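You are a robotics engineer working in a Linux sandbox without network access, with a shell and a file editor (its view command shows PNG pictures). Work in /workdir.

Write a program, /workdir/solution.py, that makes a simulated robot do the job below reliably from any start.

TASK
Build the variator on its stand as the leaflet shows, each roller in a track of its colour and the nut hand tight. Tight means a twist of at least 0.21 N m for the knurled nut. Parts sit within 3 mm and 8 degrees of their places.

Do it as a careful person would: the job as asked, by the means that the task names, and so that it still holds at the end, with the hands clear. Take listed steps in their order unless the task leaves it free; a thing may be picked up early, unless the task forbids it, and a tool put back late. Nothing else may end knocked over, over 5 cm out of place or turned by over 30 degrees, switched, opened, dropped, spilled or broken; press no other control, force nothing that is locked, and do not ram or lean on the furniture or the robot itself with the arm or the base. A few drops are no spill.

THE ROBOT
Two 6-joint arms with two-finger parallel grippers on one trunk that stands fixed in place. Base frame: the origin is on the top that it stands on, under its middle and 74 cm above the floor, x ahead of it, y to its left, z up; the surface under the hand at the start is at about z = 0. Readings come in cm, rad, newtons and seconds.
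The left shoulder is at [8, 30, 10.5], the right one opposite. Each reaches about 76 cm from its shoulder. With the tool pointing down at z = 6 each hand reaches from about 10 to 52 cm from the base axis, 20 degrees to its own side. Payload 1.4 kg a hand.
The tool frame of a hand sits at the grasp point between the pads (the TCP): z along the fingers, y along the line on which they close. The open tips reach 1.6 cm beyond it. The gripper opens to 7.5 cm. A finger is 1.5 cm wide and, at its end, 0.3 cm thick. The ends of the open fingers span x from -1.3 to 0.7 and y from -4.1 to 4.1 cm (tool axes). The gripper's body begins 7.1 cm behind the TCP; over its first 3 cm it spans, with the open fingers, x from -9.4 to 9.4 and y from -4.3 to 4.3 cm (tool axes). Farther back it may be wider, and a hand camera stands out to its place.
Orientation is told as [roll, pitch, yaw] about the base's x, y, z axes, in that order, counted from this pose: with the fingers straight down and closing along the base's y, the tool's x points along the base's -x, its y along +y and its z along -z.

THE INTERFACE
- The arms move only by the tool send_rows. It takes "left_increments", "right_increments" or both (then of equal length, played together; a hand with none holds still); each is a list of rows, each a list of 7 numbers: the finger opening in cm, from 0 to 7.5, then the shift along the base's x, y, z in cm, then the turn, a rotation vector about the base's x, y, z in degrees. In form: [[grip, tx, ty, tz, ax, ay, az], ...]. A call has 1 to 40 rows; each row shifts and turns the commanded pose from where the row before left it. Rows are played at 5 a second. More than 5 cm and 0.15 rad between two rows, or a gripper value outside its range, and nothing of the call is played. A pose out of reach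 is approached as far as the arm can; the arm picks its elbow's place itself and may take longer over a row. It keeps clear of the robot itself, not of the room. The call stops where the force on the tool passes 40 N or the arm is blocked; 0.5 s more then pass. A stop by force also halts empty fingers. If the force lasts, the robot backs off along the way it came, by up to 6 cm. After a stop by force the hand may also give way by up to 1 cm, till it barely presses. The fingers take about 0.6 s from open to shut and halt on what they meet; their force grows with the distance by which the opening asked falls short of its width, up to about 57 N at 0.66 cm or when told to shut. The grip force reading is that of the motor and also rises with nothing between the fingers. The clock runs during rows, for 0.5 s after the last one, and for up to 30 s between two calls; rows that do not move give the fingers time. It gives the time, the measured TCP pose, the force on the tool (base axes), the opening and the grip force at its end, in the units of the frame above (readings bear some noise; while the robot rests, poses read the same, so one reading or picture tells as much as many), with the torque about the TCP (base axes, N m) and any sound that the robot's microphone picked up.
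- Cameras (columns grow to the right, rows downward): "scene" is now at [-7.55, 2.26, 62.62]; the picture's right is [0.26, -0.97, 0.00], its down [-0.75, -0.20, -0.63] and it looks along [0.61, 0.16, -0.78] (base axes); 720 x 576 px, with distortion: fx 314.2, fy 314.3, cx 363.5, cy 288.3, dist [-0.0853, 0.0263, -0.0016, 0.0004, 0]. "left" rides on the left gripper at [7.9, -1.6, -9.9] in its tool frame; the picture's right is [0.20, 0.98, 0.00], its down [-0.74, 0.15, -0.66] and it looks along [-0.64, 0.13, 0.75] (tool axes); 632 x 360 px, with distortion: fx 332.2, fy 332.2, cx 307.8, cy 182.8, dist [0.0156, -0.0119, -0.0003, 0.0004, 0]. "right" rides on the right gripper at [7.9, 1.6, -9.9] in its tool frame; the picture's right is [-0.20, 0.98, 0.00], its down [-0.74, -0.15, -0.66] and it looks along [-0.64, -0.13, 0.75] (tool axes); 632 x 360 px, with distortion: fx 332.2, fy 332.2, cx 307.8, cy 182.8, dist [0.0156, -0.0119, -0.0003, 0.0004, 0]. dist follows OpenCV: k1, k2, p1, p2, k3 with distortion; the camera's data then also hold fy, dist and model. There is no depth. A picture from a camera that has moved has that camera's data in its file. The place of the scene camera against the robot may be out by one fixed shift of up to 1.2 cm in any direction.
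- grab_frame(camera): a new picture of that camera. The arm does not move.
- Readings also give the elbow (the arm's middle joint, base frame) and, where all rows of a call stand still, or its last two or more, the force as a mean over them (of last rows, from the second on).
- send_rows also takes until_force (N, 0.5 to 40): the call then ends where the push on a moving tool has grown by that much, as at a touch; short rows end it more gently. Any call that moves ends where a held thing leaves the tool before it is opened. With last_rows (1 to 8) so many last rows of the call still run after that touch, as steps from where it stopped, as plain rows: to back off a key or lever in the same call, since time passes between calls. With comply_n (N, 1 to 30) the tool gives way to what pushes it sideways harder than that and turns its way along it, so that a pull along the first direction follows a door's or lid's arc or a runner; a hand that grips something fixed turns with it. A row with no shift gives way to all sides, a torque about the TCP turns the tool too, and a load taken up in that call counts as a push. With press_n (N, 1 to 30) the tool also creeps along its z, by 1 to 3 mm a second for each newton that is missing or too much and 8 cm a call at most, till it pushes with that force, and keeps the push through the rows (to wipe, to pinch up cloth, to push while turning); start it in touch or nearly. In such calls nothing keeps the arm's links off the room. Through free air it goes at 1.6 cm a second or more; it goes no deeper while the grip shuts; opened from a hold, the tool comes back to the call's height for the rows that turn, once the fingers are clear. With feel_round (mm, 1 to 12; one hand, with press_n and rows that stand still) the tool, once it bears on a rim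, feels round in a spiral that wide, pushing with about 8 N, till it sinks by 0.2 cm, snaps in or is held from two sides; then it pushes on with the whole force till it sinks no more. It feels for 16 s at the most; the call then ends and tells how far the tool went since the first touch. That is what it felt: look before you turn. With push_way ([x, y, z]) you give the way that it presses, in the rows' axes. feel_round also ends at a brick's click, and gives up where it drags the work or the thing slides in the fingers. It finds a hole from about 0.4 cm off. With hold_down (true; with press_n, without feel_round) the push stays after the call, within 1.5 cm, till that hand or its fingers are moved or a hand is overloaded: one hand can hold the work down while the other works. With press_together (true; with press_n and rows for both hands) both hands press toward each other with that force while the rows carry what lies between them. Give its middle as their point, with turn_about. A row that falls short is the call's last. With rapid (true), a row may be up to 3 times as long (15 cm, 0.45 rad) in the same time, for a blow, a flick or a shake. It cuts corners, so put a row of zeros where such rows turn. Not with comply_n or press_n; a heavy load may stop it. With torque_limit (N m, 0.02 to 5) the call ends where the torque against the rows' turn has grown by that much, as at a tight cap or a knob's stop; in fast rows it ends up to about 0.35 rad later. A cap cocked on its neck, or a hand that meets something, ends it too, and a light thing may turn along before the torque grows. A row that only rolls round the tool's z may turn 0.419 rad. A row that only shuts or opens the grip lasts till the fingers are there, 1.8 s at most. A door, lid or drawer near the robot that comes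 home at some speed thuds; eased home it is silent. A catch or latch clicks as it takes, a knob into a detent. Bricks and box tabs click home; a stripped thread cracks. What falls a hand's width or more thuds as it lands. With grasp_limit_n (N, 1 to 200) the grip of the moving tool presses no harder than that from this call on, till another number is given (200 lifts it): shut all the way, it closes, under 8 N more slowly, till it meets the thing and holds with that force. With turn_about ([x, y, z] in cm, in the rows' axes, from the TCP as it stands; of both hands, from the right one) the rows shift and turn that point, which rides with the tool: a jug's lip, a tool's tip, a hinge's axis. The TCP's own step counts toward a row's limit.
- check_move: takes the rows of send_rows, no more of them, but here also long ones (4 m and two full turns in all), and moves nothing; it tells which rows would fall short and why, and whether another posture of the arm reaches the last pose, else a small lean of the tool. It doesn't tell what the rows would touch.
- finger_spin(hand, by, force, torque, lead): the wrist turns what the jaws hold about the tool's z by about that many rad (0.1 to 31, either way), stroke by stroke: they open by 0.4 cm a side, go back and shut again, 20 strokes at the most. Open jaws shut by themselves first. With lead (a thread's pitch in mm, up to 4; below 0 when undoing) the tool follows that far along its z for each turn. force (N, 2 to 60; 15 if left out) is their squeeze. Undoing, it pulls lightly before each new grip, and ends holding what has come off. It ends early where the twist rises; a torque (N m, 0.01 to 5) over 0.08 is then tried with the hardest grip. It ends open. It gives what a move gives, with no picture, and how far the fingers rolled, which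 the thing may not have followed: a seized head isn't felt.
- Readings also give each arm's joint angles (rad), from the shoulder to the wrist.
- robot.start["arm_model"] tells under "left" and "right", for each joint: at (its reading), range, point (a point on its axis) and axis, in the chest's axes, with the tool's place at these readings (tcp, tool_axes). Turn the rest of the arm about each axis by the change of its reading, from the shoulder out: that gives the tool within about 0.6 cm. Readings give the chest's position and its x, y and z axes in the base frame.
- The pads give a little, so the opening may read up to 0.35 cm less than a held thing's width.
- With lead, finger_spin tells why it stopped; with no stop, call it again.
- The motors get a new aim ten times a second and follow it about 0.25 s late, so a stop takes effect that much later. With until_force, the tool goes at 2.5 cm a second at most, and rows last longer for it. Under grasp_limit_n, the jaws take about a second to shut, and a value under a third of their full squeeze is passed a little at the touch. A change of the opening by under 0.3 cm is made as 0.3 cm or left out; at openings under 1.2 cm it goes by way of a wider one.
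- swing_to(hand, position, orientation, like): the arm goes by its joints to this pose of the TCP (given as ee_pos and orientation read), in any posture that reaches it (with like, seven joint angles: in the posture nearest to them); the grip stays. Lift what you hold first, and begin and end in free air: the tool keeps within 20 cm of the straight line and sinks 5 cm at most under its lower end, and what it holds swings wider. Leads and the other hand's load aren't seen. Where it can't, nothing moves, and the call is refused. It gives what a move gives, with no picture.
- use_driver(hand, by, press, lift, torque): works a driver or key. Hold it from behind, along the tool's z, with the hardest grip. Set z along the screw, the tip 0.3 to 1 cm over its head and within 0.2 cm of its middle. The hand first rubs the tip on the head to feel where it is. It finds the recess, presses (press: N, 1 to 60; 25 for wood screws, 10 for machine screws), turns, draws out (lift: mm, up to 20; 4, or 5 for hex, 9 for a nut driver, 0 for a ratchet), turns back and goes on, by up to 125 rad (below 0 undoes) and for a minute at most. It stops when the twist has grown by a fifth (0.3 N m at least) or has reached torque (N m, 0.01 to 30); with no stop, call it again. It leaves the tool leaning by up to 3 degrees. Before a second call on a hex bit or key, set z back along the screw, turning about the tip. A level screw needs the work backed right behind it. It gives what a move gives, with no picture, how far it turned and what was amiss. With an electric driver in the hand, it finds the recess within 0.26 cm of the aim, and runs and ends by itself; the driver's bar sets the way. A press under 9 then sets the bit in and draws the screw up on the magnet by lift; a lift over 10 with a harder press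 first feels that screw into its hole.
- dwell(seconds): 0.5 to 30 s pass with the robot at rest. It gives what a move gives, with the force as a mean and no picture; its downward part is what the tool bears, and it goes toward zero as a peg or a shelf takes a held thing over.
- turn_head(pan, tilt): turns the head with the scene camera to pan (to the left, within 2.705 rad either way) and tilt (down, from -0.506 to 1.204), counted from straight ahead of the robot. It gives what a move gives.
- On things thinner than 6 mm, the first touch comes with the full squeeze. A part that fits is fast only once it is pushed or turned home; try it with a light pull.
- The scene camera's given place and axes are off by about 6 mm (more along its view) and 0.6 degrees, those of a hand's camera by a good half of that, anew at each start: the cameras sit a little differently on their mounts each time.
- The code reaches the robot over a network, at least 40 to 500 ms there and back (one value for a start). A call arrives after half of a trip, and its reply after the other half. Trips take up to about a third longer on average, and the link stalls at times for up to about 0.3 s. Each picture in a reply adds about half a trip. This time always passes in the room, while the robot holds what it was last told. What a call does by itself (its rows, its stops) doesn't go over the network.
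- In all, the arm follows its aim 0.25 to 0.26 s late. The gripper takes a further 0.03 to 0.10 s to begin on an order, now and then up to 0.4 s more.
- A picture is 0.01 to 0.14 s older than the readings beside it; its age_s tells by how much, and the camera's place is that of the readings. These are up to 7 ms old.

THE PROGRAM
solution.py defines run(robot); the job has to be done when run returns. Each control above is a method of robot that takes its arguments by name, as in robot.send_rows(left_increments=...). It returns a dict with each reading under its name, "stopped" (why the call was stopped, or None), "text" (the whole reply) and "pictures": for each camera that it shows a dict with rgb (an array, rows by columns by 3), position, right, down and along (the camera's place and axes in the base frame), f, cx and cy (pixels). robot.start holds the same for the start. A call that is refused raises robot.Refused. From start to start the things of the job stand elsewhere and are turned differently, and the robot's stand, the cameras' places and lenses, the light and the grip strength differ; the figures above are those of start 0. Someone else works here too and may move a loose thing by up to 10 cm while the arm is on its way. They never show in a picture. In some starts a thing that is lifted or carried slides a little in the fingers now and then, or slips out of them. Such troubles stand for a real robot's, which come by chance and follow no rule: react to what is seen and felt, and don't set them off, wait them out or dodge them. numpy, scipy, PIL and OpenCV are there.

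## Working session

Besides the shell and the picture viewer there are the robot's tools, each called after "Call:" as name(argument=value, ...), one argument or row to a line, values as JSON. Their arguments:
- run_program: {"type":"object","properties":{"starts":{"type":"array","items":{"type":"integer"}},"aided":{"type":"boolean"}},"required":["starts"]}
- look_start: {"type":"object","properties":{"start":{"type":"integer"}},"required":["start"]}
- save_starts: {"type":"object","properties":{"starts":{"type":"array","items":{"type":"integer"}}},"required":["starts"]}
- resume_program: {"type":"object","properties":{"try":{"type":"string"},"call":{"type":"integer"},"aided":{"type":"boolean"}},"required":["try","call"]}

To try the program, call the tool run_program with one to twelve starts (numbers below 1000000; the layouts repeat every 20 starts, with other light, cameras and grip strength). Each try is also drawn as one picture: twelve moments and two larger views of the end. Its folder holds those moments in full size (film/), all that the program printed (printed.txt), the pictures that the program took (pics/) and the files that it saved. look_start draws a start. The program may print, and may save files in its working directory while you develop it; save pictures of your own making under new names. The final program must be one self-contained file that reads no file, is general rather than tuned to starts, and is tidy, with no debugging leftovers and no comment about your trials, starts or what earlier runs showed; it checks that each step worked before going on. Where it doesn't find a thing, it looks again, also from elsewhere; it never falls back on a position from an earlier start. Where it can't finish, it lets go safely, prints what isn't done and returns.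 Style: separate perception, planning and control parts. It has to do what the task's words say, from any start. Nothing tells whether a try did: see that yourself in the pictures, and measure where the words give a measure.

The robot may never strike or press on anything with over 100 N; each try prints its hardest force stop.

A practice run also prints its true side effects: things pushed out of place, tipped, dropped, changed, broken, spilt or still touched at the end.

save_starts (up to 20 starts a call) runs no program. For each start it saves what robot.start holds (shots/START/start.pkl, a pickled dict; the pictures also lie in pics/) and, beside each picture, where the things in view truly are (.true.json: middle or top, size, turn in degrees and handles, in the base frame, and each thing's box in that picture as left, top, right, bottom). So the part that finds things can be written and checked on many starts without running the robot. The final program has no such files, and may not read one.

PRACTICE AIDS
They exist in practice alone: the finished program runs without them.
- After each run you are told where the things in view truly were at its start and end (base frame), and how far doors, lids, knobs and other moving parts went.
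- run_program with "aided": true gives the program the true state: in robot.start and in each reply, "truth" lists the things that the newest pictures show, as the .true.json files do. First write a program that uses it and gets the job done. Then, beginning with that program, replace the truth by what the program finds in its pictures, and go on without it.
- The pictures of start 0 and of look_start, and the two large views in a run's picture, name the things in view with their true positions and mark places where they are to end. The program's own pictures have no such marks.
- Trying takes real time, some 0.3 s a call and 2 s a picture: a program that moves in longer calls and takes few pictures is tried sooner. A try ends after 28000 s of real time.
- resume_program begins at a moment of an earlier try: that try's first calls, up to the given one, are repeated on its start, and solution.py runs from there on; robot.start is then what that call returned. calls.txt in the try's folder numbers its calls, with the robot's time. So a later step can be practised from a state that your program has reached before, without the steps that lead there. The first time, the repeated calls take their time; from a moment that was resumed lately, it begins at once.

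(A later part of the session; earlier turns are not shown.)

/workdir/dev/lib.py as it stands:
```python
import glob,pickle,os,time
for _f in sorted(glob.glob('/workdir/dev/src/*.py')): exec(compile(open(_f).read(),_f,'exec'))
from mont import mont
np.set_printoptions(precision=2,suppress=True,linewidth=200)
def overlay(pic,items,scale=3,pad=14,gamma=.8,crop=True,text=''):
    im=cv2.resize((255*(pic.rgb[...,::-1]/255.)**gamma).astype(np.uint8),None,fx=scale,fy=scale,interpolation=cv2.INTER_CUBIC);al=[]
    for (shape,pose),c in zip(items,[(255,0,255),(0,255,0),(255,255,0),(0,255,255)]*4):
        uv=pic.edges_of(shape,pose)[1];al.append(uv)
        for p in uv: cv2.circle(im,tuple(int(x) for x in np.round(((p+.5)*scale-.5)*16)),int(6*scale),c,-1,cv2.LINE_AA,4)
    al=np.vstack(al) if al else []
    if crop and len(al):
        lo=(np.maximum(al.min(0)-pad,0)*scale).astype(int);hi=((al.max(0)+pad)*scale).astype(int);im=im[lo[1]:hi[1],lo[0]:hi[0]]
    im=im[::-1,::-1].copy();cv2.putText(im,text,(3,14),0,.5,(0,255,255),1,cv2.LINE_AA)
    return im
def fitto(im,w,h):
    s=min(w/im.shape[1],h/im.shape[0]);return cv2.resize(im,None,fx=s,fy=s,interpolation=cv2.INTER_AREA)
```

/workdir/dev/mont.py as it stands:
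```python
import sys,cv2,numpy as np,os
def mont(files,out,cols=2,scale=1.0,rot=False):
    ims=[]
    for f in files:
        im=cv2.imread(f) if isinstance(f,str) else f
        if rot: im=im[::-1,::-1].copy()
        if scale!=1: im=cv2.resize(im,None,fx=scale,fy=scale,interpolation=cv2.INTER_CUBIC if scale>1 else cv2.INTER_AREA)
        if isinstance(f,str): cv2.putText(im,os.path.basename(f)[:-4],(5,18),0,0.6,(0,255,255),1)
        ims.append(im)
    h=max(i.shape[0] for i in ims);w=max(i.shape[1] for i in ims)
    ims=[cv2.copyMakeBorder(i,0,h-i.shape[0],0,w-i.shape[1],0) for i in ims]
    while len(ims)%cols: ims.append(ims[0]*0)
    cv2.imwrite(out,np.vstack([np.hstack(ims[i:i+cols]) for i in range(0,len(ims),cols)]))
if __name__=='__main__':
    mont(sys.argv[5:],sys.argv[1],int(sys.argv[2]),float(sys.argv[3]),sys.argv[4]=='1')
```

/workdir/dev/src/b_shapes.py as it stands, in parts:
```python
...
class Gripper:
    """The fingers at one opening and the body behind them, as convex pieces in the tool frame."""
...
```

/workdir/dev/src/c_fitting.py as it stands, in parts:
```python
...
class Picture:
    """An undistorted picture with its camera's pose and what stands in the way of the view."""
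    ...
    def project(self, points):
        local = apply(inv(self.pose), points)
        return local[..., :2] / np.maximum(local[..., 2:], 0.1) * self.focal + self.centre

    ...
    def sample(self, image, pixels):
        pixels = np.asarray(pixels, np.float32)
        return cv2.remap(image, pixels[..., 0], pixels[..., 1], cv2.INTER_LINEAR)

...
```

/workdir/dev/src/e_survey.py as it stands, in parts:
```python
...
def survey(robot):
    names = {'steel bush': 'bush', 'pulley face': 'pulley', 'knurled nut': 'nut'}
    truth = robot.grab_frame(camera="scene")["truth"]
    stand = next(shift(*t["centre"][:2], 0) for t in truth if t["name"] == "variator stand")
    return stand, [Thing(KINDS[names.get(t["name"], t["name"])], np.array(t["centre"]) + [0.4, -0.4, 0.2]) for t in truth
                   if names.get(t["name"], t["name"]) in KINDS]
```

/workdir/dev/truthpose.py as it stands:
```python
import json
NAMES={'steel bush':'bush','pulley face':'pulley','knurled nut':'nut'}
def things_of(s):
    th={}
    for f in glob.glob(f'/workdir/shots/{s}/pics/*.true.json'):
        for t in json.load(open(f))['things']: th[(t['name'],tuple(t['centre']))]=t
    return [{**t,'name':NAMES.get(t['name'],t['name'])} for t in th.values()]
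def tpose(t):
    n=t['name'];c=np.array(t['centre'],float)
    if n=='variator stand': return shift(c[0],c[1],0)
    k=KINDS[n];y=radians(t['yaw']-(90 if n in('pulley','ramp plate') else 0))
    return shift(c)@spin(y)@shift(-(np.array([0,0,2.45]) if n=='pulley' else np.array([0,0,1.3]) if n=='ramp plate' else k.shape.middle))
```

Call:
run_program(
  starts=[30,31,32,33,34,35,36,37,38,39],
  aided=true,
)

```text
start 30: the program ran to its end; ended at 116 s after 50 calls; force stops 0; side effects: none; picture: runs/008_start30/film.png
truly, at the start (base frame, cm): variator stand middle [33.6, 7.0, 4.6], turned -94.0 degrees; steel bush middle [26.4, 24.7, 2.9], turned -104.0 degrees; pulley face middle [41.7, 27.8, 3.9], turned -89.0 degrees; ramp plate middle [24.0, 34.2, 2.2], turned -157.0 degrees; red roller middle [45.0, -10.8, 1.9], turned 1.0 degrees; blue roller middle [38.0, -11.0, 1.9], turned 1.0 degrees; red roller middle [45.2, -17.8, 1.9], turned 1.0 degrees; blue roller middle [38.2, -18.0, 1.9], turned 1.0 degrees; red roller middle [45.3, -24.8, 1.9], turned 1.0 degrees; blue roller middle [38.3, -25.0, 1.9], turned 1.0 degrees; slide piece middle [50.5, -28.5, 1.7], turned -100.0 degrees; slide piece middle [30.9, -12.4, 1.7], turned 5.0 degrees; slide piece middle [31.7, -25.0, 1.7], turned -171.0 degrees; knurled nut middle [24.8, -27.6, 1.7], turned -47.0 degrees; pulley parts board middle [35.1, 32.2, 1.8], turned -89.0 degrees; roller parts board middle [35.6, -19.5, 0.8], turned -89.0 degrees
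truly, at the end (base frame, cm): variator stand middle [33.6, 7.0, 4.6], turned -94.0 degrees; steel bush middle [26.4, 24.7, 2.9], turned -104.0 degrees; pulley face middle [41.7, 27.8, 3.9], turned -89.0 degrees; ramp plate middle [24.0, 34.2, 2.2], turned -157.0 degrees; red roller middle [45.0, -10.8, 1.9], turned 1.0 degrees; blue roller middle [38.0, -11.0, 1.9], turned 1.0 degrees; red roller middle [45.2, -17.8, 1.9], turned 1.0 degrees; blue roller middle [38.2, -18.0, 1.9], turned 1.0 degrees; red roller middle [45.3, -24.8, 1.9], turned 1.0 degrees; blue roller middle [38.3, -25.0, 1.9], turned 1.0 degrees; slide piece middle [50.5, -28.5, 1.7], turned -100.0 degrees; slide piece middle [30.9, -12.4, 1.7], turned 5.0 degrees; slide piece middle [31.7, -25.0, 1.7], turned -171.0 degrees; knurled nut middle [24.8, -27.6, 1.7], turned -47.0 degrees; pulley parts board middle [35.1, 32.2, 1.8], turned -89.0 degrees; roller parts board middle [35.6, -19.5, 0.8], turned -89.0 degrees
real 129 cpu 11 calls 51

start 31: the program ran to its end; ended at 114 s after 50 calls; force stops 0; side effects: none; picture: runs/008_start31/film.png
truly, at the start (base frame, cm): variator stand middle [21.8, -9.0, 4.6], turned -87.0 degrees; steel bush middle [16.5, 12.5, 2.9], turned 139.0 degrees; pulley face middle [38.0, -2.4, 2.5], turned -177.0 degrees; ramp plate middle [17.6, 24.6, 2.2], turned -83.0 degrees; red roller middle [40.5, -24.0, 1.9], turned 0.0 degrees; blue roller middle [33.5, -24.0, 1.9], turned 0.0 degrees; red roller middle [40.5, -31.0, 1.9], turned 0.0 degrees; blue roller middle [33.5, -31.0, 1.9], turned 0.0 degrees; red roller middle [40.5, -38.0, 1.9], turned 0.0 degrees; blue roller middle [33.5, -38.0, 1.9], turned 0.0 degrees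; slide piece middle [38.4, -33.9, 1.7], turned -112.0 degrees; slide piece middle [19.7, -28.4, 1.7], turned -73.0 degrees; slide piece middle [26.1, -32.4, 1.7], turned -70.0 degrees; roller parts board middle [31.0, -32.5, 0.8], turned -90.0 degrees; pulley parts board middle [29.3, 16.3, 1.8], turned -89.0 degrees; variator leaflet middle [57.8, -11.1, 13.3], turned -90.0 degrees
truly, at the end (base frame, cm): variator stand middle [21.8, -9.0, 4.6], turned -87.0 degrees; steel bush middle [16.5, 12.5, 2.9], turned 139.0 degrees; pulley face middle [38.0, -2.4, 2.5], turned -177.0 degrees; ramp plate middle [17.6, 24.6, 2.2], turned -83.0 degrees; red roller middle [40.5, -24.0, 1.9], turned 0.0 degrees; blue roller middle [33.5, -24.0, 1.9], turned 0.0 degrees; red roller middle [40.5, -31.0, 1.9], turned 0.0 degrees; blue roller middle [33.5, -31.0, 1.9], turned 0.0 degrees; red roller middle [40.5, -38.0, 1.9], turned 0.0 degrees; blue roller middle [33.5, -38.0, 1.9], turned 0.0 degrees; slide piece middle [38.4, -33.9, 1.7], turned -112.0 degrees; slide piece middle [19.7, -28.4, 1.7], turned -73.0 degrees; slide piece middle [26.1, -32.4, 1.7], turned -70.0 degrees; knurled nut middle [18.1, -40.6, 1.7], turned 40.0 degrees; new brake pad middle [25.0, 43.5, 4.4], turned -90.0 degrees; new pad pin middle [18.7, 45.8, 2.7], turned 35.0 degrees
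real 130 cpu 11 calls 51

start 32: the program ran to its end; ended at 103 s after 50 calls; force stops 0; side effects: none; picture: runs/008_start32/film.png
truly, at the start (base frame, cm): variator stand middle [26.7, 7.1, 4.6], turned -96.0 degrees; steel bush middle [25.3, 27.8, 2.9], turned -171.0 degrees; pulley face middle [41.1, 28.7, 3.9], turned -88.0 degrees; ramp plate middle [20.6, 44.1, 1.9], turned 4.0 degrees; red roller middle [45.5, -9.0, 1.9], turned 0.0 degrees; blue roller middle [38.5, -9.0, 1.9], turned 0.0 degrees; red roller middle [45.5, -16.0, 1.9], turned 0.0 degrees; blue roller middle [38.5, -16.0, 1.9], turned 0.0 degrees; red roller middle [45.5, -23.0, 1.9], turned 0.0 degrees; blue roller middle [38.5, -23.0, 1.9], turned 0.0 degrees; slide piece middle [35.2, -33.0, 0.6], turned 11.0 degrees; slide piece middle [25.5, -9.1, 1.7], turned -115.0 degrees; slide piece middle [24.1, -23.9, 1.7], turned 96.0 degrees; knurled nut middle [25.7, -17.0, 1.7], turned 104.0 degrees; pulley parts board middle [34.4, 32.9, 1.8], turned -88.0 degrees; roller parts board middle [36.0, -17.5, 0.8], turned -90.0 degrees
truly, at the end (base frame, cm): variator stand middle [26.7, 7.1, 4.6], turned -96.0 degrees; steel bush middle [25.3, 27.8, 2.9], turned -171.0 degrees; pulley face middle [41.1, 28.7, 3.9], turned -88.0 degrees; ramp plate middle [20.6, 44.1, 1.9], turned 4.0 degrees; red roller middle [45.5, -9.0, 1.9], turned 0.0 degrees; blue roller middle [38.5, -9.0, 1.9], turned 0.0 degrees; red roller middle [45.5, -16.0, 1.9], turned 0.0 degrees; blue roller middle [38.5, -16.0, 1.9], turned 0.0 degrees; red roller middle [45.5, -23.0, 1.9], turned 0.0 degrees; blue roller middle [38.5, -23.0, 1.9], turned 0.0 degrees; slide piece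 middle [35.2, -33.0, 0.6], turned 11.0 degrees; slide piece middle [25.5, -9.1, 1.7], turned -115.0 degrees; slide piece middle [24.1, -23.9, 1.7], turned 96.0 degrees; knurled nut middle [25.7, -17.0, 1.7], turned 104.0 degrees; pulley parts board middle [34.4, 32.9, 1.8], turned -88.0 degrees; roller parts board middle [36.0, -17.5, 0.8], turned -90.0 degrees
real 125 cpu 11 calls 51

start 33: the program ran to its end; ended at 102 s after 50 calls; force stops 0; side effects: none; picture: runs/008_start33/film.png
truly, at the start (base frame, cm): variator stand middle [30.1, -2.9, 4.6], turned -91.0 degrees; steel bush middle [23.1, 17.3, 2.9], turned -73.0 degrees; pulley face middle [42.1, 17.5, 3.9], turned -89.0 degrees; ramp plate middle [31.8, 33.8, 2.2], turned 37.0 degrees; red roller middle [45.5, -19.0, 1.9], turned 0.0 degrees; blue roller middle [38.5, -19.0, 1.9], turned 0.0 degrees; red roller middle [45.5, -26.0, 1.9], turned 0.0 degrees; blue roller middle [38.5, -26.0, 1.9], turned 0.0 degrees; red roller middle [45.5, -33.0, 1.9], turned 0.0 degrees; blue roller middle [38.5, -33.0, 1.9], turned 0.0 degrees; slide piece middle [30.6, -14.4, 1.7], turned 149.0 degrees; slide piece middle [25.9, -18.7, 1.7], turned 123.0 degrees; slide piece middle [24.6, -30.1, 1.7], turned 39.0 degrees; knurled nut middle [31.6, -33.6, 1.7], turned 92.0 degrees; roller parts board middle [36.0, -27.5, 0.8], turned -90.0 degrees; pulley parts board middle [35.5, 21.8, 1.8], turned -89.0 degrees
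truly, at the end (base frame, cm): variator stand middle [30.1, -2.9, 4.6], turned -91.0 degrees; steel bush middle [23.1, 17.3, 2.9], turned -73.0 degrees; pulley face middle [42.1, 17.5, 3.9], turned -89.0 degrees; ramp plate middle [31.8, 33.8, 2.2], turned 37.0 degrees; red roller middle [45.5, -19.0, 1.9], turned 0.0 degrees; blue roller middle [38.5, -19.0, 1.9], turned 0.0 degrees; red roller middle [45.5, -26.0, 1.9], turned 0.0 degrees; blue roller middle [38.5, -26.0, 1.9], turned 0.0 degrees; red roller middle [45.5, -33.0, 1.9], turned 0.0 degrees; blue roller middle [38.5, -33.0, 1.9], turned 0.0 degrees; slide piece middle [30.6, -14.4, 1.7], turned 149.0 degrees; slide piece middle [25.9, -18.7, 1.7], turned 123.0 degrees; slide piece middle [24.6, -30.1, 1.7], turned 39.0 degrees; knurled nut middle [31.6, -33.6, 1.7], turned 92.0 degrees; new brake pad middle [30.0, 48.5, 4.4], turned -90.0 degrees; new pad pin middle [23.7, 50.8, 2.7], turned 35.0 degrees
real 131 cpu 10 calls 51

start 34: the program ran to its end; ended at 117 s after 50 calls; force stops 0; side effects: none; picture: runs/008_start34/film.png
truly, at the start (base frame, cm): variator stand middle [29.4, -3.8, 4.6], turned 96.0 degrees; steel bush middle [21.7, 17.2, 2.9], turned 17.0 degrees; pulley face middle [37.2, 18.2, 3.5], turned -167.0 degrees; ramp plate middle [27.3, 36.6, 2.0], turned 153.0 degrees; red roller middle [45.5, -19.0, 1.9], turned 0.0 degrees; blue roller middle [38.5, -19.0, 1.9], turned 0.0 degrees; red roller middle [45.5, -26.0, 1.9], turned 0.0 degrees; blue roller middle [38.5, -26.0, 1.9], turned 0.0 degrees; red roller middle [45.5, -33.0, 1.9], turned 0.0 degrees; blue roller middle [38.5, -33.0, 1.9], turned 0.0 degrees; slide piece middle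 [31.7, -21.0, 1.7], turned -63.0 degrees; slide piece middle [21.7, -18.6, 1.7], turned 92.0 degrees; slide piece middle [23.5, -30.1, 1.7], turned 164.0 degrees; knurled nut middle [28.0, -35.7, 1.7], turned -59.0 degrees; roller parts board middle [36.0, -27.5, 0.8], turned -90.0 degrees; pulley parts board middle [36.0, 21.5, 1.8], turned -90.0 degrees
truly, at the end (base frame, cm): variator stand middle [29.4, -3.8, 4.6], turned 96.0 degrees; steel bush middle [21.7, 17.2, 2.9], turned 17.0 degrees; pulley face middle [37.2, 18.2, 3.5], turned -167.0 degrees; ramp plate middle [27.3, 36.6, 2.0], turned 153.0 degrees; red roller middle [45.5, -19.0, 1.9], turned 0.0 degrees; blue roller middle [38.5, -19.0, 1.9], turned 0.0 degrees; red roller middle [45.5, -26.0, 1.9], turned 0.0 degrees; blue roller middle [38.5, -26.0, 1.9], turned 0.0 degrees; red roller middle [45.5, -33.0, 1.9], turned 0.0 degrees; blue roller middle [38.5, -33.0, 1.9], turned 0.0 degrees; slide piece middle [31.7, -21.0, 1.7], turned -63.0 degrees; slide piece middle [21.7, -18.6, 1.7], turned 92.0 degrees; slide piece middle [23.5, -30.1, 1.7], turned 164.0 degrees; knurled nut middle [28.0, -35.7, 1.7], turned -59.0 degrees; new brake pad middle [30.0, 48.5, 4.4], turned -90.0 degrees; new pad pin middle [23.7, 50.8, 2.7], turned 35.0 degrees
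real 131 cpu 11 calls 51

start 35: the program ran to its end; ended at 110 s after 50 calls; force stops 0; side effects: none; picture: runs/008_start35/film.png
truly, at the start (base frame, cm): variator stand middle [27.5, 2.8, 4.6], turned -92.0 degrees; steel bush middle [21.8, 23.0, 2.9], turned -39.0 degrees; pulley face middle [43.8, 10.4, 2.9], turned 85.0 degrees; ramp plate middle [21.4, 34.5, 2.2], turned -108.0 degrees; red roller middle [44.7, -18.0, 1.9], turned -8.0 degrees; blue roller middle [37.8, -16.9, 1.9], turned -8.0 degrees; red roller middle [43.7, -24.9, 1.9], turned -8.0 degrees; blue roller middle [36.8, -23.9, 1.9], turned -8.0 degrees; red roller middle [42.7, -31.8, 1.9], turned -8.0 degrees; blue roller middle [35.8, -30.8, 1.9], turned -8.0 degrees; slide piece middle [19.2, -7.3, 1.0], turned -133.0 degrees; slide piece middle [20.3, -17.3, 1.7], turned -85.0 degrees; slide piece middle [22.5, -23.6, 1.7], turned -83.0 degrees; knurled nut middle [17.6, -22.4, 1.0], turned 49.0 degrees; pulley parts board middle [36.0, 26.5, 1.8], turned -90.0 degrees; roller parts board middle [34.1, -25.0, 0.8], turned -98.0 degrees
truly, at the end (base frame, cm): variator stand middle [27.5, 2.8, 4.6], turned -92.0 degrees; steel bush middle [21.8, 23.0, 2.9], turned -39.0 degrees; pulley face middle [43.8, 10.4, 2.9], turned 85.0 degrees; ramp plate middle [21.4, 34.5, 2.2], turned -108.0 degrees; red roller middle [44.7, -18.0, 1.9], turned -8.0 degrees; blue roller middle [37.8, -16.9, 1.9], turned -8.0 degrees; red roller middle [43.7, -24.9, 1.9], turned -8.0 degrees; blue roller middle [36.8, -23.9, 1.9], turned -8.0 degrees; red roller middle [42.7, -31.8, 1.9], turned -8.0 degrees; blue roller middle [35.8, -30.8, 1.9], turned -8.0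 degrees; slide piece middle [19.2, -7.3, 1.0], turned -133.0 degrees; slide piece middle [20.3, -17.3, 1.7], turned -85.0 degrees; slide piece middle [22.5, -23.6, 1.7], turned -83.0 degrees; knurled nut middle [17.6, -22.4, 1.0], turned 49.0 degrees; pulley parts board middle [36.0, 26.5, 1.8], turned -90.0 degrees; roller parts board middle [34.1, -25.0, 0.8], turned -98.0 degrees
real 126 cpu 11 calls 51

start 36: the program ran to its end; ended at 104 s after 50 calls; force stops 0; side effects: none; picture: runs/008_start36/film.png
truly, at the start (base frame, cm): variator stand middle [23.5, -8.0, 4.6], turned -90.0 degrees; steel bush middle [19.4, 10.4, 2.9], turned -20.0 degrees; pulley face middle [38.8, 5.0, 3.4], turned -5.0 degrees; ramp plate middle [23.9, 21.1, 2.9], turned -85.0 degrees; red roller middle [39.7, -23.5, 1.9], turned -1.0 degrees; blue roller middle [32.7, -23.4, 1.9], turned -1.0 degrees; red roller middle [39.6, -30.5, 1.9], turned -1.0 degrees; blue roller middle [32.6, -30.4, 1.9], turned -1.0 degrees; red roller middle [39.4, -37.5, 1.9], turned -1.0 degrees; blue roller middle [32.4, -37.4, 1.9], turned -1.0 degrees; slide piece middle [43.1, -32.8, 1.7], turned -62.0 degrees; slide piece middle [17.2, -28.5, 1.7], turned -62.0 degrees; slide piece middle [24.3, -37.1, 1.7], turned -177.0 degrees; roller parts board middle [30.0, -31.8, 0.8], turned -91.0 degrees; pulley parts board middle [29.7, 16.6, 1.8], turned -85.0 degrees; pad holder middle [22.5, 46.0, 1.4], turned -90.0 degrees
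truly, at the end (base frame, cm): variator stand middle [23.5, -8.0, 4.6], turned -90.0 degrees; steel bush middle [19.4, 10.4, 2.9], turned -20.0 degrees; pulley face middle [38.8, 5.0, 3.4], turned -5.0 degrees; ramp plate middle [23.9, 21.1, 2.9], turned -85.0 degrees; red roller middle [39.7, -23.5, 1.9], turned -1.0 degrees; blue roller middle [32.7, -23.4, 1.9], turned -1.0 degrees; red roller middle [39.6, -30.5, 1.9], turned -1.0 degrees; blue roller middle [32.6, -30.4, 1.9], turned -1.0 degrees; red roller middle [39.4, -37.5, 1.9], turned -1.0 degrees; blue roller middle [32.4, -37.4, 1.9], turned -1.0 degrees; slide piece middle [43.1, -32.8, 1.7], turned -62.0 degrees; slide piece middle [17.2, -28.5, 1.7], turned -62.0 degrees; slide piece middle [24.3, -37.1, 1.7], turned -177.0 degrees; knurled nut middle [18.1, -42.1, 1.7], turned -130.0 degrees; new brake pad middle [25.0, 43.5, 4.4], turned -90.0 degrees; new pad pin middle [18.7, 45.8, 2.7], turned 35.0 degrees
real 130 cpu 10 calls 51

start 37: the program ran to its end; ended at 103 s after 50 calls; force stops 0; side effects: none; picture: runs/008_start37/film.png
truly, at the start (base frame, cm): variator stand middle [26.3, 7.1, 4.6], turned -91.0 degrees; steel bush middle [25.3, 24.0, 2.9], turned 99.0 degrees; pulley face middle [41.9, 27.7, 3.9], turned -88.0 degrees; ramp plate middle [23.6, 40.7, 2.2], turned -171.0 degrees; red roller middle [45.5, -9.0, 1.9], turned 0.0 degrees; blue roller middle [38.5, -9.0, 1.9], turned 0.0 degrees; red roller middle [45.5, -16.0, 1.9], turned 0.0 degrees; blue roller middle [38.5, -16.0, 1.9], turned 0.0 degrees; red roller middle [45.5, -23.0, 1.9], turned 0.0 degrees; blue roller middle [38.5, -23.0, 1.9], turned 0.0 degrees; slide piece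 middle [41.5, -27.3, 1.7], turned 25.0 degrees; slide piece middle [31.5, -30.3, 1.7], turned 9.0 degrees; slide piece middle [21.8, -19.6, 1.7], turned 14.0 degrees; knurled nut middle [21.3, -28.1, 1.7], turned 144.0 degrees; pulley parts board middle [35.2, 32.0, 1.8], turned -88.0 degrees; roller parts board middle [36.0, -17.5, 0.8], turned -90.0 degrees
truly, at the end (base frame, cm): variator stand middle [26.3, 7.1, 4.6], turned -91.0 degrees; steel bush middle [25.3, 24.0, 2.9], turned 99.0 degrees; pulley face middle [41.9, 27.7, 3.9], turned -88.0 degrees; ramp plate middle [23.6, 40.7, 2.2], turned -171.0 degrees; red roller middle [45.5, -9.0, 1.9], turned 0.0 degrees; blue roller middle [38.5, -9.0, 1.9], turned 0.0 degrees; red roller middle [45.5, -16.0, 1.9], turned 0.0 degrees; blue roller middle [38.5, -16.0, 1.9], turned 0.0 degrees; red roller middle [45.5, -23.0, 1.9], turned 0.0 degrees; blue roller middle [38.5, -23.0, 1.9], turned 0.0 degrees; slide piece middle [41.5, -27.3, 1.7], turned 25.0 degrees; slide piece middle [31.5, -30.3, 1.7], turned 9.0 degrees; slide piece middle [21.8, -19.6, 1.7], turned 14.0 degrees; knurled nut middle [21.3, -28.1, 1.7], turned 144.0 degrees; pulley parts board middle [35.2, 32.0, 1.8], turned -88.0 degrees; roller parts board middle [36.0, -17.5, 0.8], turned -90.0 degrees
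real 129 cpu 11 calls 51

start 38: the program ran to its end; ended at 99 s after 50 calls; force stops 0; side effects: none; picture: runs/008_start38/film.png
truly, at the start (base frame, cm): variator stand middle [32.7, 6.7, 4.6], turned -84.0 degrees; steel bush middle [23.0, 24.2, 2.9], turned 117.0 degrees; pulley face middle [41.4, 27.2, 3.9], turned -92.0 degrees; red roller middle [45.5, -9.0, 1.9], turned 0.0 degrees; blue roller middle [38.5, -9.0, 1.9], turned 0.0 degrees; red roller middle [45.5, -16.0, 1.9], turned 0.0 degrees; blue roller middle [38.5, -16.0, 1.9], turned 0.0 degrees; red roller middle [45.5, -23.0, 1.9], turned 0.0 degrees; blue roller middle [38.5, -23.0, 1.9], turned 0.0 degrees; slide piece middle [41.9, -20.9, 1.7], turned 177.0 degrees; slide piece middle [25.6, -13.8, 1.7], turned 63.0 degrees; slide piece middle [31.4, -23.4, 1.7], turned 9.0 degrees; knurled nut middle [20.7, -25.9, 1.7], turned 25.0 degrees; pulley parts board middle [35.1, 31.9, 1.8], turned -92.0 degrees; roller parts board middle [36.0, -17.5, 0.8], turned -90.0 degrees; new brake pad middle [30.0, 58.5, 4.4], turned -90.0 degrees
truly, at the end (base frame, cm): variator stand middle [32.7, 6.7, 4.6], turned -84.0 degrees; steel bush middle [23.0, 24.2, 2.9], turned 117.0 degrees; pulley face middle [41.4, 27.2, 3.9], turned -92.0 degrees; ramp plate middle [24.5, 44.4, 2.2], turned 50.0 degrees; red roller middle [45.5, -9.0, 1.9], turned 0.0 degrees; blue roller middle [38.5, -9.0, 1.9], turned 0.0 degrees; red roller middle [45.5, -16.0, 1.9], turned 0.0 degrees; blue roller middle [38.5, -16.0, 1.9], turned 0.0 degrees; red roller middle [45.5, -23.0, 1.9], turned 0.0 degrees; blue roller middle [38.5, -23.0, 1.9], turned 0.0 degrees; slide piece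 middle [41.9, -20.9, 1.7], turned 177.0 degrees; slide piece middle [25.6, -13.8, 1.7], turned 63.0 degrees; slide piece middle [31.4, -23.4, 1.7], turned 9.0 degrees; knurled nut middle [20.7, -25.9, 1.7], turned 25.0 degrees; pulley parts board middle [35.1, 31.9, 1.8], turned -92.0 degrees; roller parts board middle [36.0, -17.5, 0.8], turned -90.0 degrees
real 122 cpu 10 calls 51

start 39: the program ran to its end; ended at 102 s after 50 calls; force stops 0; side effects: none; picture: runs/008_start39/film.png
truly, at the start (base frame, cm): variator stand middle [27.1, -2.7, 4.6], turned -86.0 degrees; steel bush middle [22.7, 13.3, 2.9], turned 73.0 degrees; pulley face middle [43.7, 8.9, 3.4], turned -80.0 degrees; ramp plate middle [33.0, 35.7, 2.0], turned -163.0 degrees; red roller middle [45.1, -20.9, 1.9], turned -5.0 degrees; blue roller middle [38.1, -20.3, 1.9], turned -5.0 degrees; red roller middle [44.4, -27.9, 1.9], turned -5.0 degrees; blue roller middle [37.4, -27.3, 1.9], turned -5.0 degrees; red roller middle [43.7, -34.9, 1.9], turned -5.0 degrees; blue roller middle [36.8, -34.2, 1.9], turned -5.0 degrees; slide piece middle [33.5, -24.6, 1.7], turned -42.0 degrees; slide piece middle [28.2, -18.4, 1.7], turned 124.0 degrees; knurled nut middle [21.3, -30.1, 1.7], turned -14.0 degrees; roller parts board middle [34.8, -28.5, 0.8], turned -95.0 degrees; pulley parts board middle [36.0, 21.5, 1.8], turned -90.0 degrees; pad holder middle [27.5, 51.0, 1.4], turned -90.0 degrees
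truly, at the end (base frame, cm): variator stand middle [27.1, -2.7, 4.6], turned -86.0 degrees; steel bush middle [22.7, 13.3, 2.9], turned 73.0 degrees; pulley face middle [43.7, 8.9, 3.4], turned -80.0 degrees; ramp plate middle [33.0, 35.7, 2.0], turned -163.0 degrees; red roller middle [45.1, -20.9, 1.9], turned -5.0 degrees; blue roller middle [38.1, -20.3, 1.9], turned -5.0 degrees; red roller middle [44.4, -27.9, 1.9], turned -5.0 degrees; blue roller middle [37.4, -27.3, 1.9], turned -5.0 degrees; red roller middle [43.7, -34.9, 1.9], turned -5.0 degrees; blue roller middle [36.8, -34.2, 1.9], turned -5.0 degrees; slide piece middle [33.5, -24.6, 1.7], turned -42.0 degrees; slide piece middle [28.2, -18.4, 1.7], turned 124.0 degrees; slide piece middle [22.2, -38.2, 1.7], turned -14.0 degrees; knurled nut middle [21.3, -30.1, 1.7], turned -14.0 degrees; new brake pad middle [30.0, 48.5, 4.4], turned -90.0 degrees; new pad pin middle [23.7, 50.8, 2.7], turned 35.0 degrees
real 118 cpu 11 calls 51
```

```bash
cd /workdir/dev; cat > sv.py <<'E'
from lib import *
exec(open('truthpose.py').read())
def load(s):
    d=pickle.load(open(glob.glob(f'/workdir/runs/00[78]_start{20+s}/survey.pkl')[0],'rb'))
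    th={}
    for t in d['truth']+things_of(s): th[(NAMES.get(t['name'],t['name']),tuple(t['centre']))]={**t,'name':NAMES.get(t['name'],t['name'])}
    d['things']=list(th.values());return d
def pics(d):
    out=[Picture(x) for x in d['scene']]
    for x,pose,tool in d['hand']:
        p=Picture(x);p.pose=pose;p.tool=tool;p.gripper=Gripper(7.5);p.screens=[(p.gripper,tool)];out.append(p)
    return out
def ortho(p,h=0.9,S=6):
    X,Y=np.meshgrid(np.arange(66,4,-1/S),np.arange(62,-56,-1/S),indexing='ij')
    return p.sample(p.rgb,p.project(np.dstack([X,Y,X*0+h])))
E
python -c "
from sv import *
for s in (8,):
    d=load(s);P=pics(d)
    mont([p.rgb[...,::-1].copy() for p in P[:3]]+[np.vstack([P[3].rgb,P[4].rgb])[::-1,::-1,::-1][:576].copy()],'../tmp/m.png',2)
    mont([ortho(p)[...,::-1].copy() for p in [P[0]]+P[3:]],'../tmp/m2.png',2)
"
```

```text
(no output)
```

View /workdir/tmp/m.png

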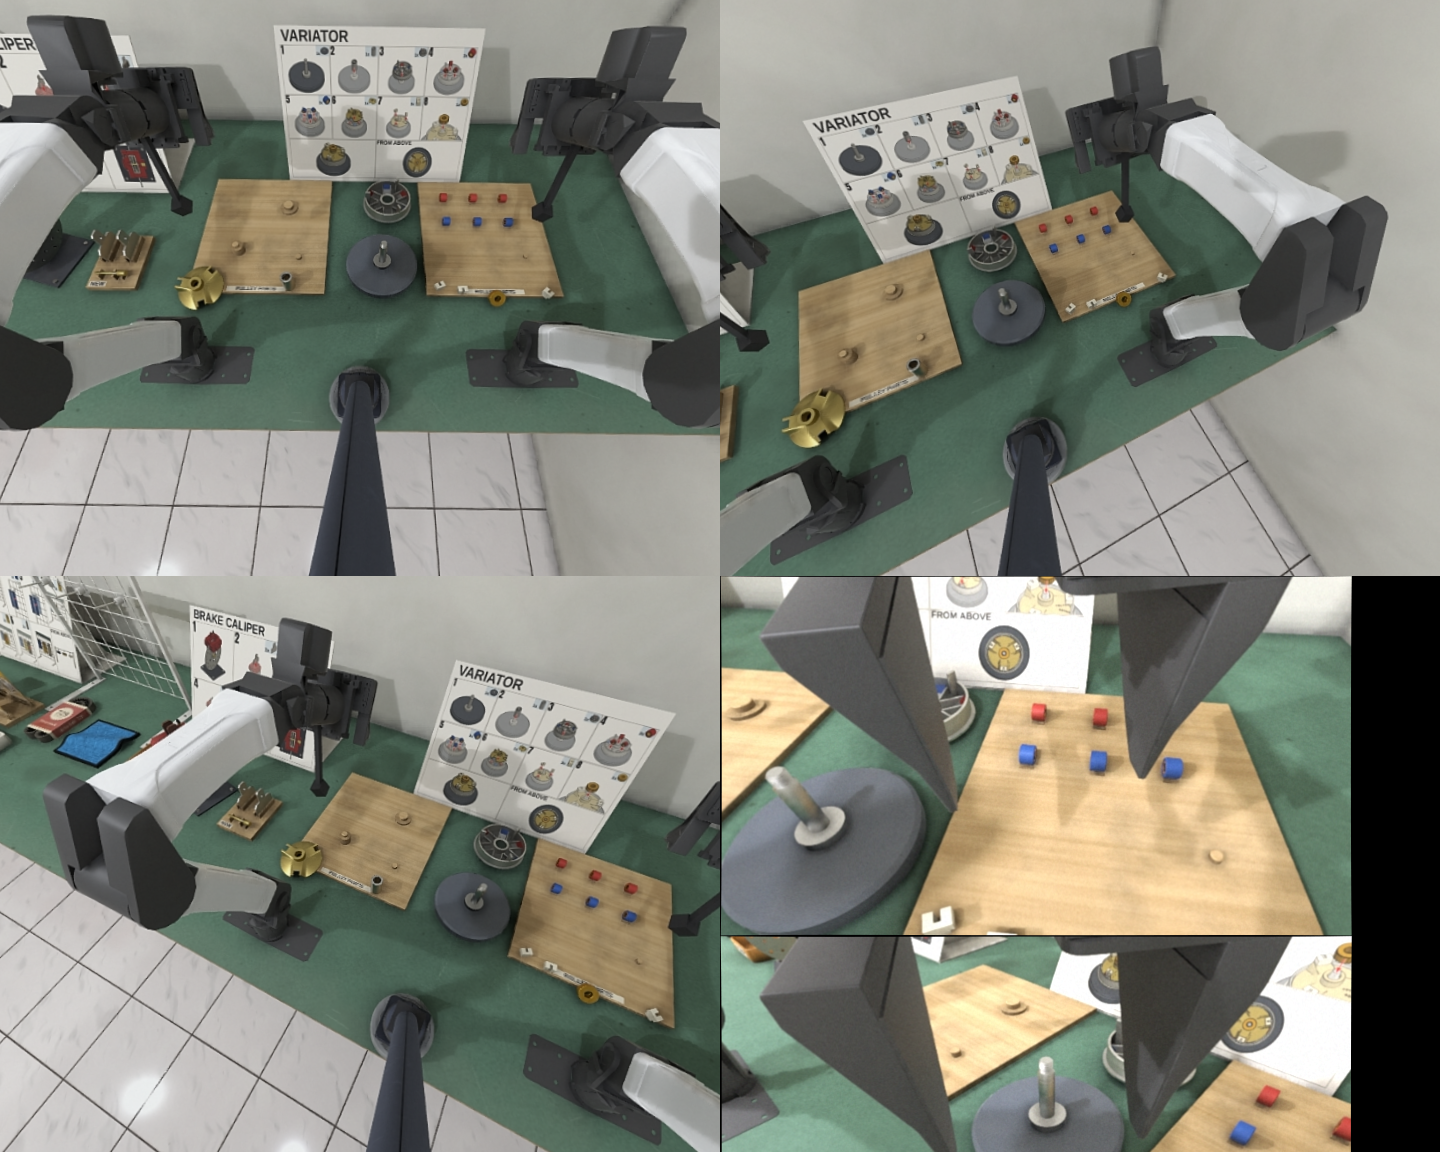

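View /workdir/tmp/m2.png

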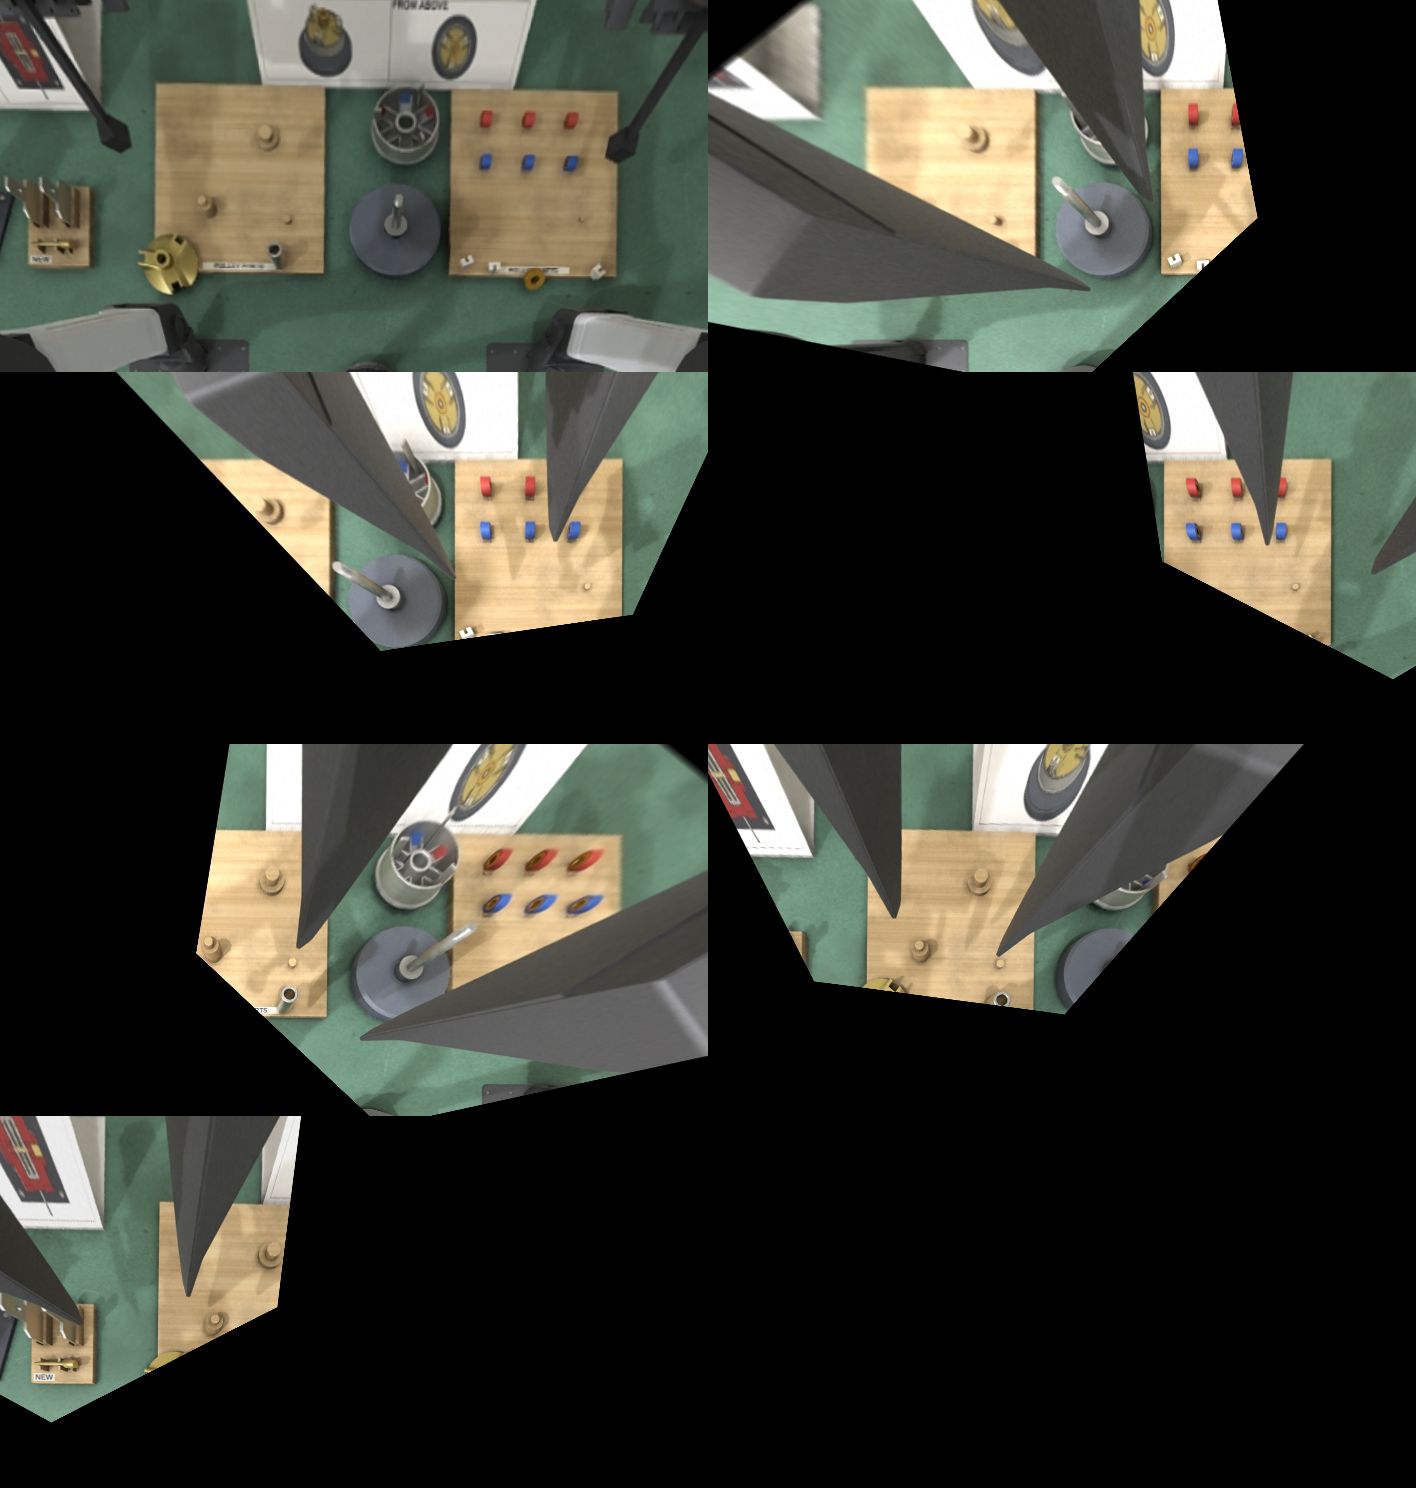

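```bash
cd /workdir/dev; python -c "
from sv import *
ims=[]
for s in range(20):
    d=load(s);p=Picture(d['scene'][0]);im=ortho(p,S=4.3)[...,::-1].copy();cv2.putText(im,str(s),(3,14),0,.5,(0,255,255));ims.append(im)
mont(ims[:12],'../tmp/m.png',3);mont(ims[12:],'../tmp/m2.png',3)
"
```

```text
(no output)
```

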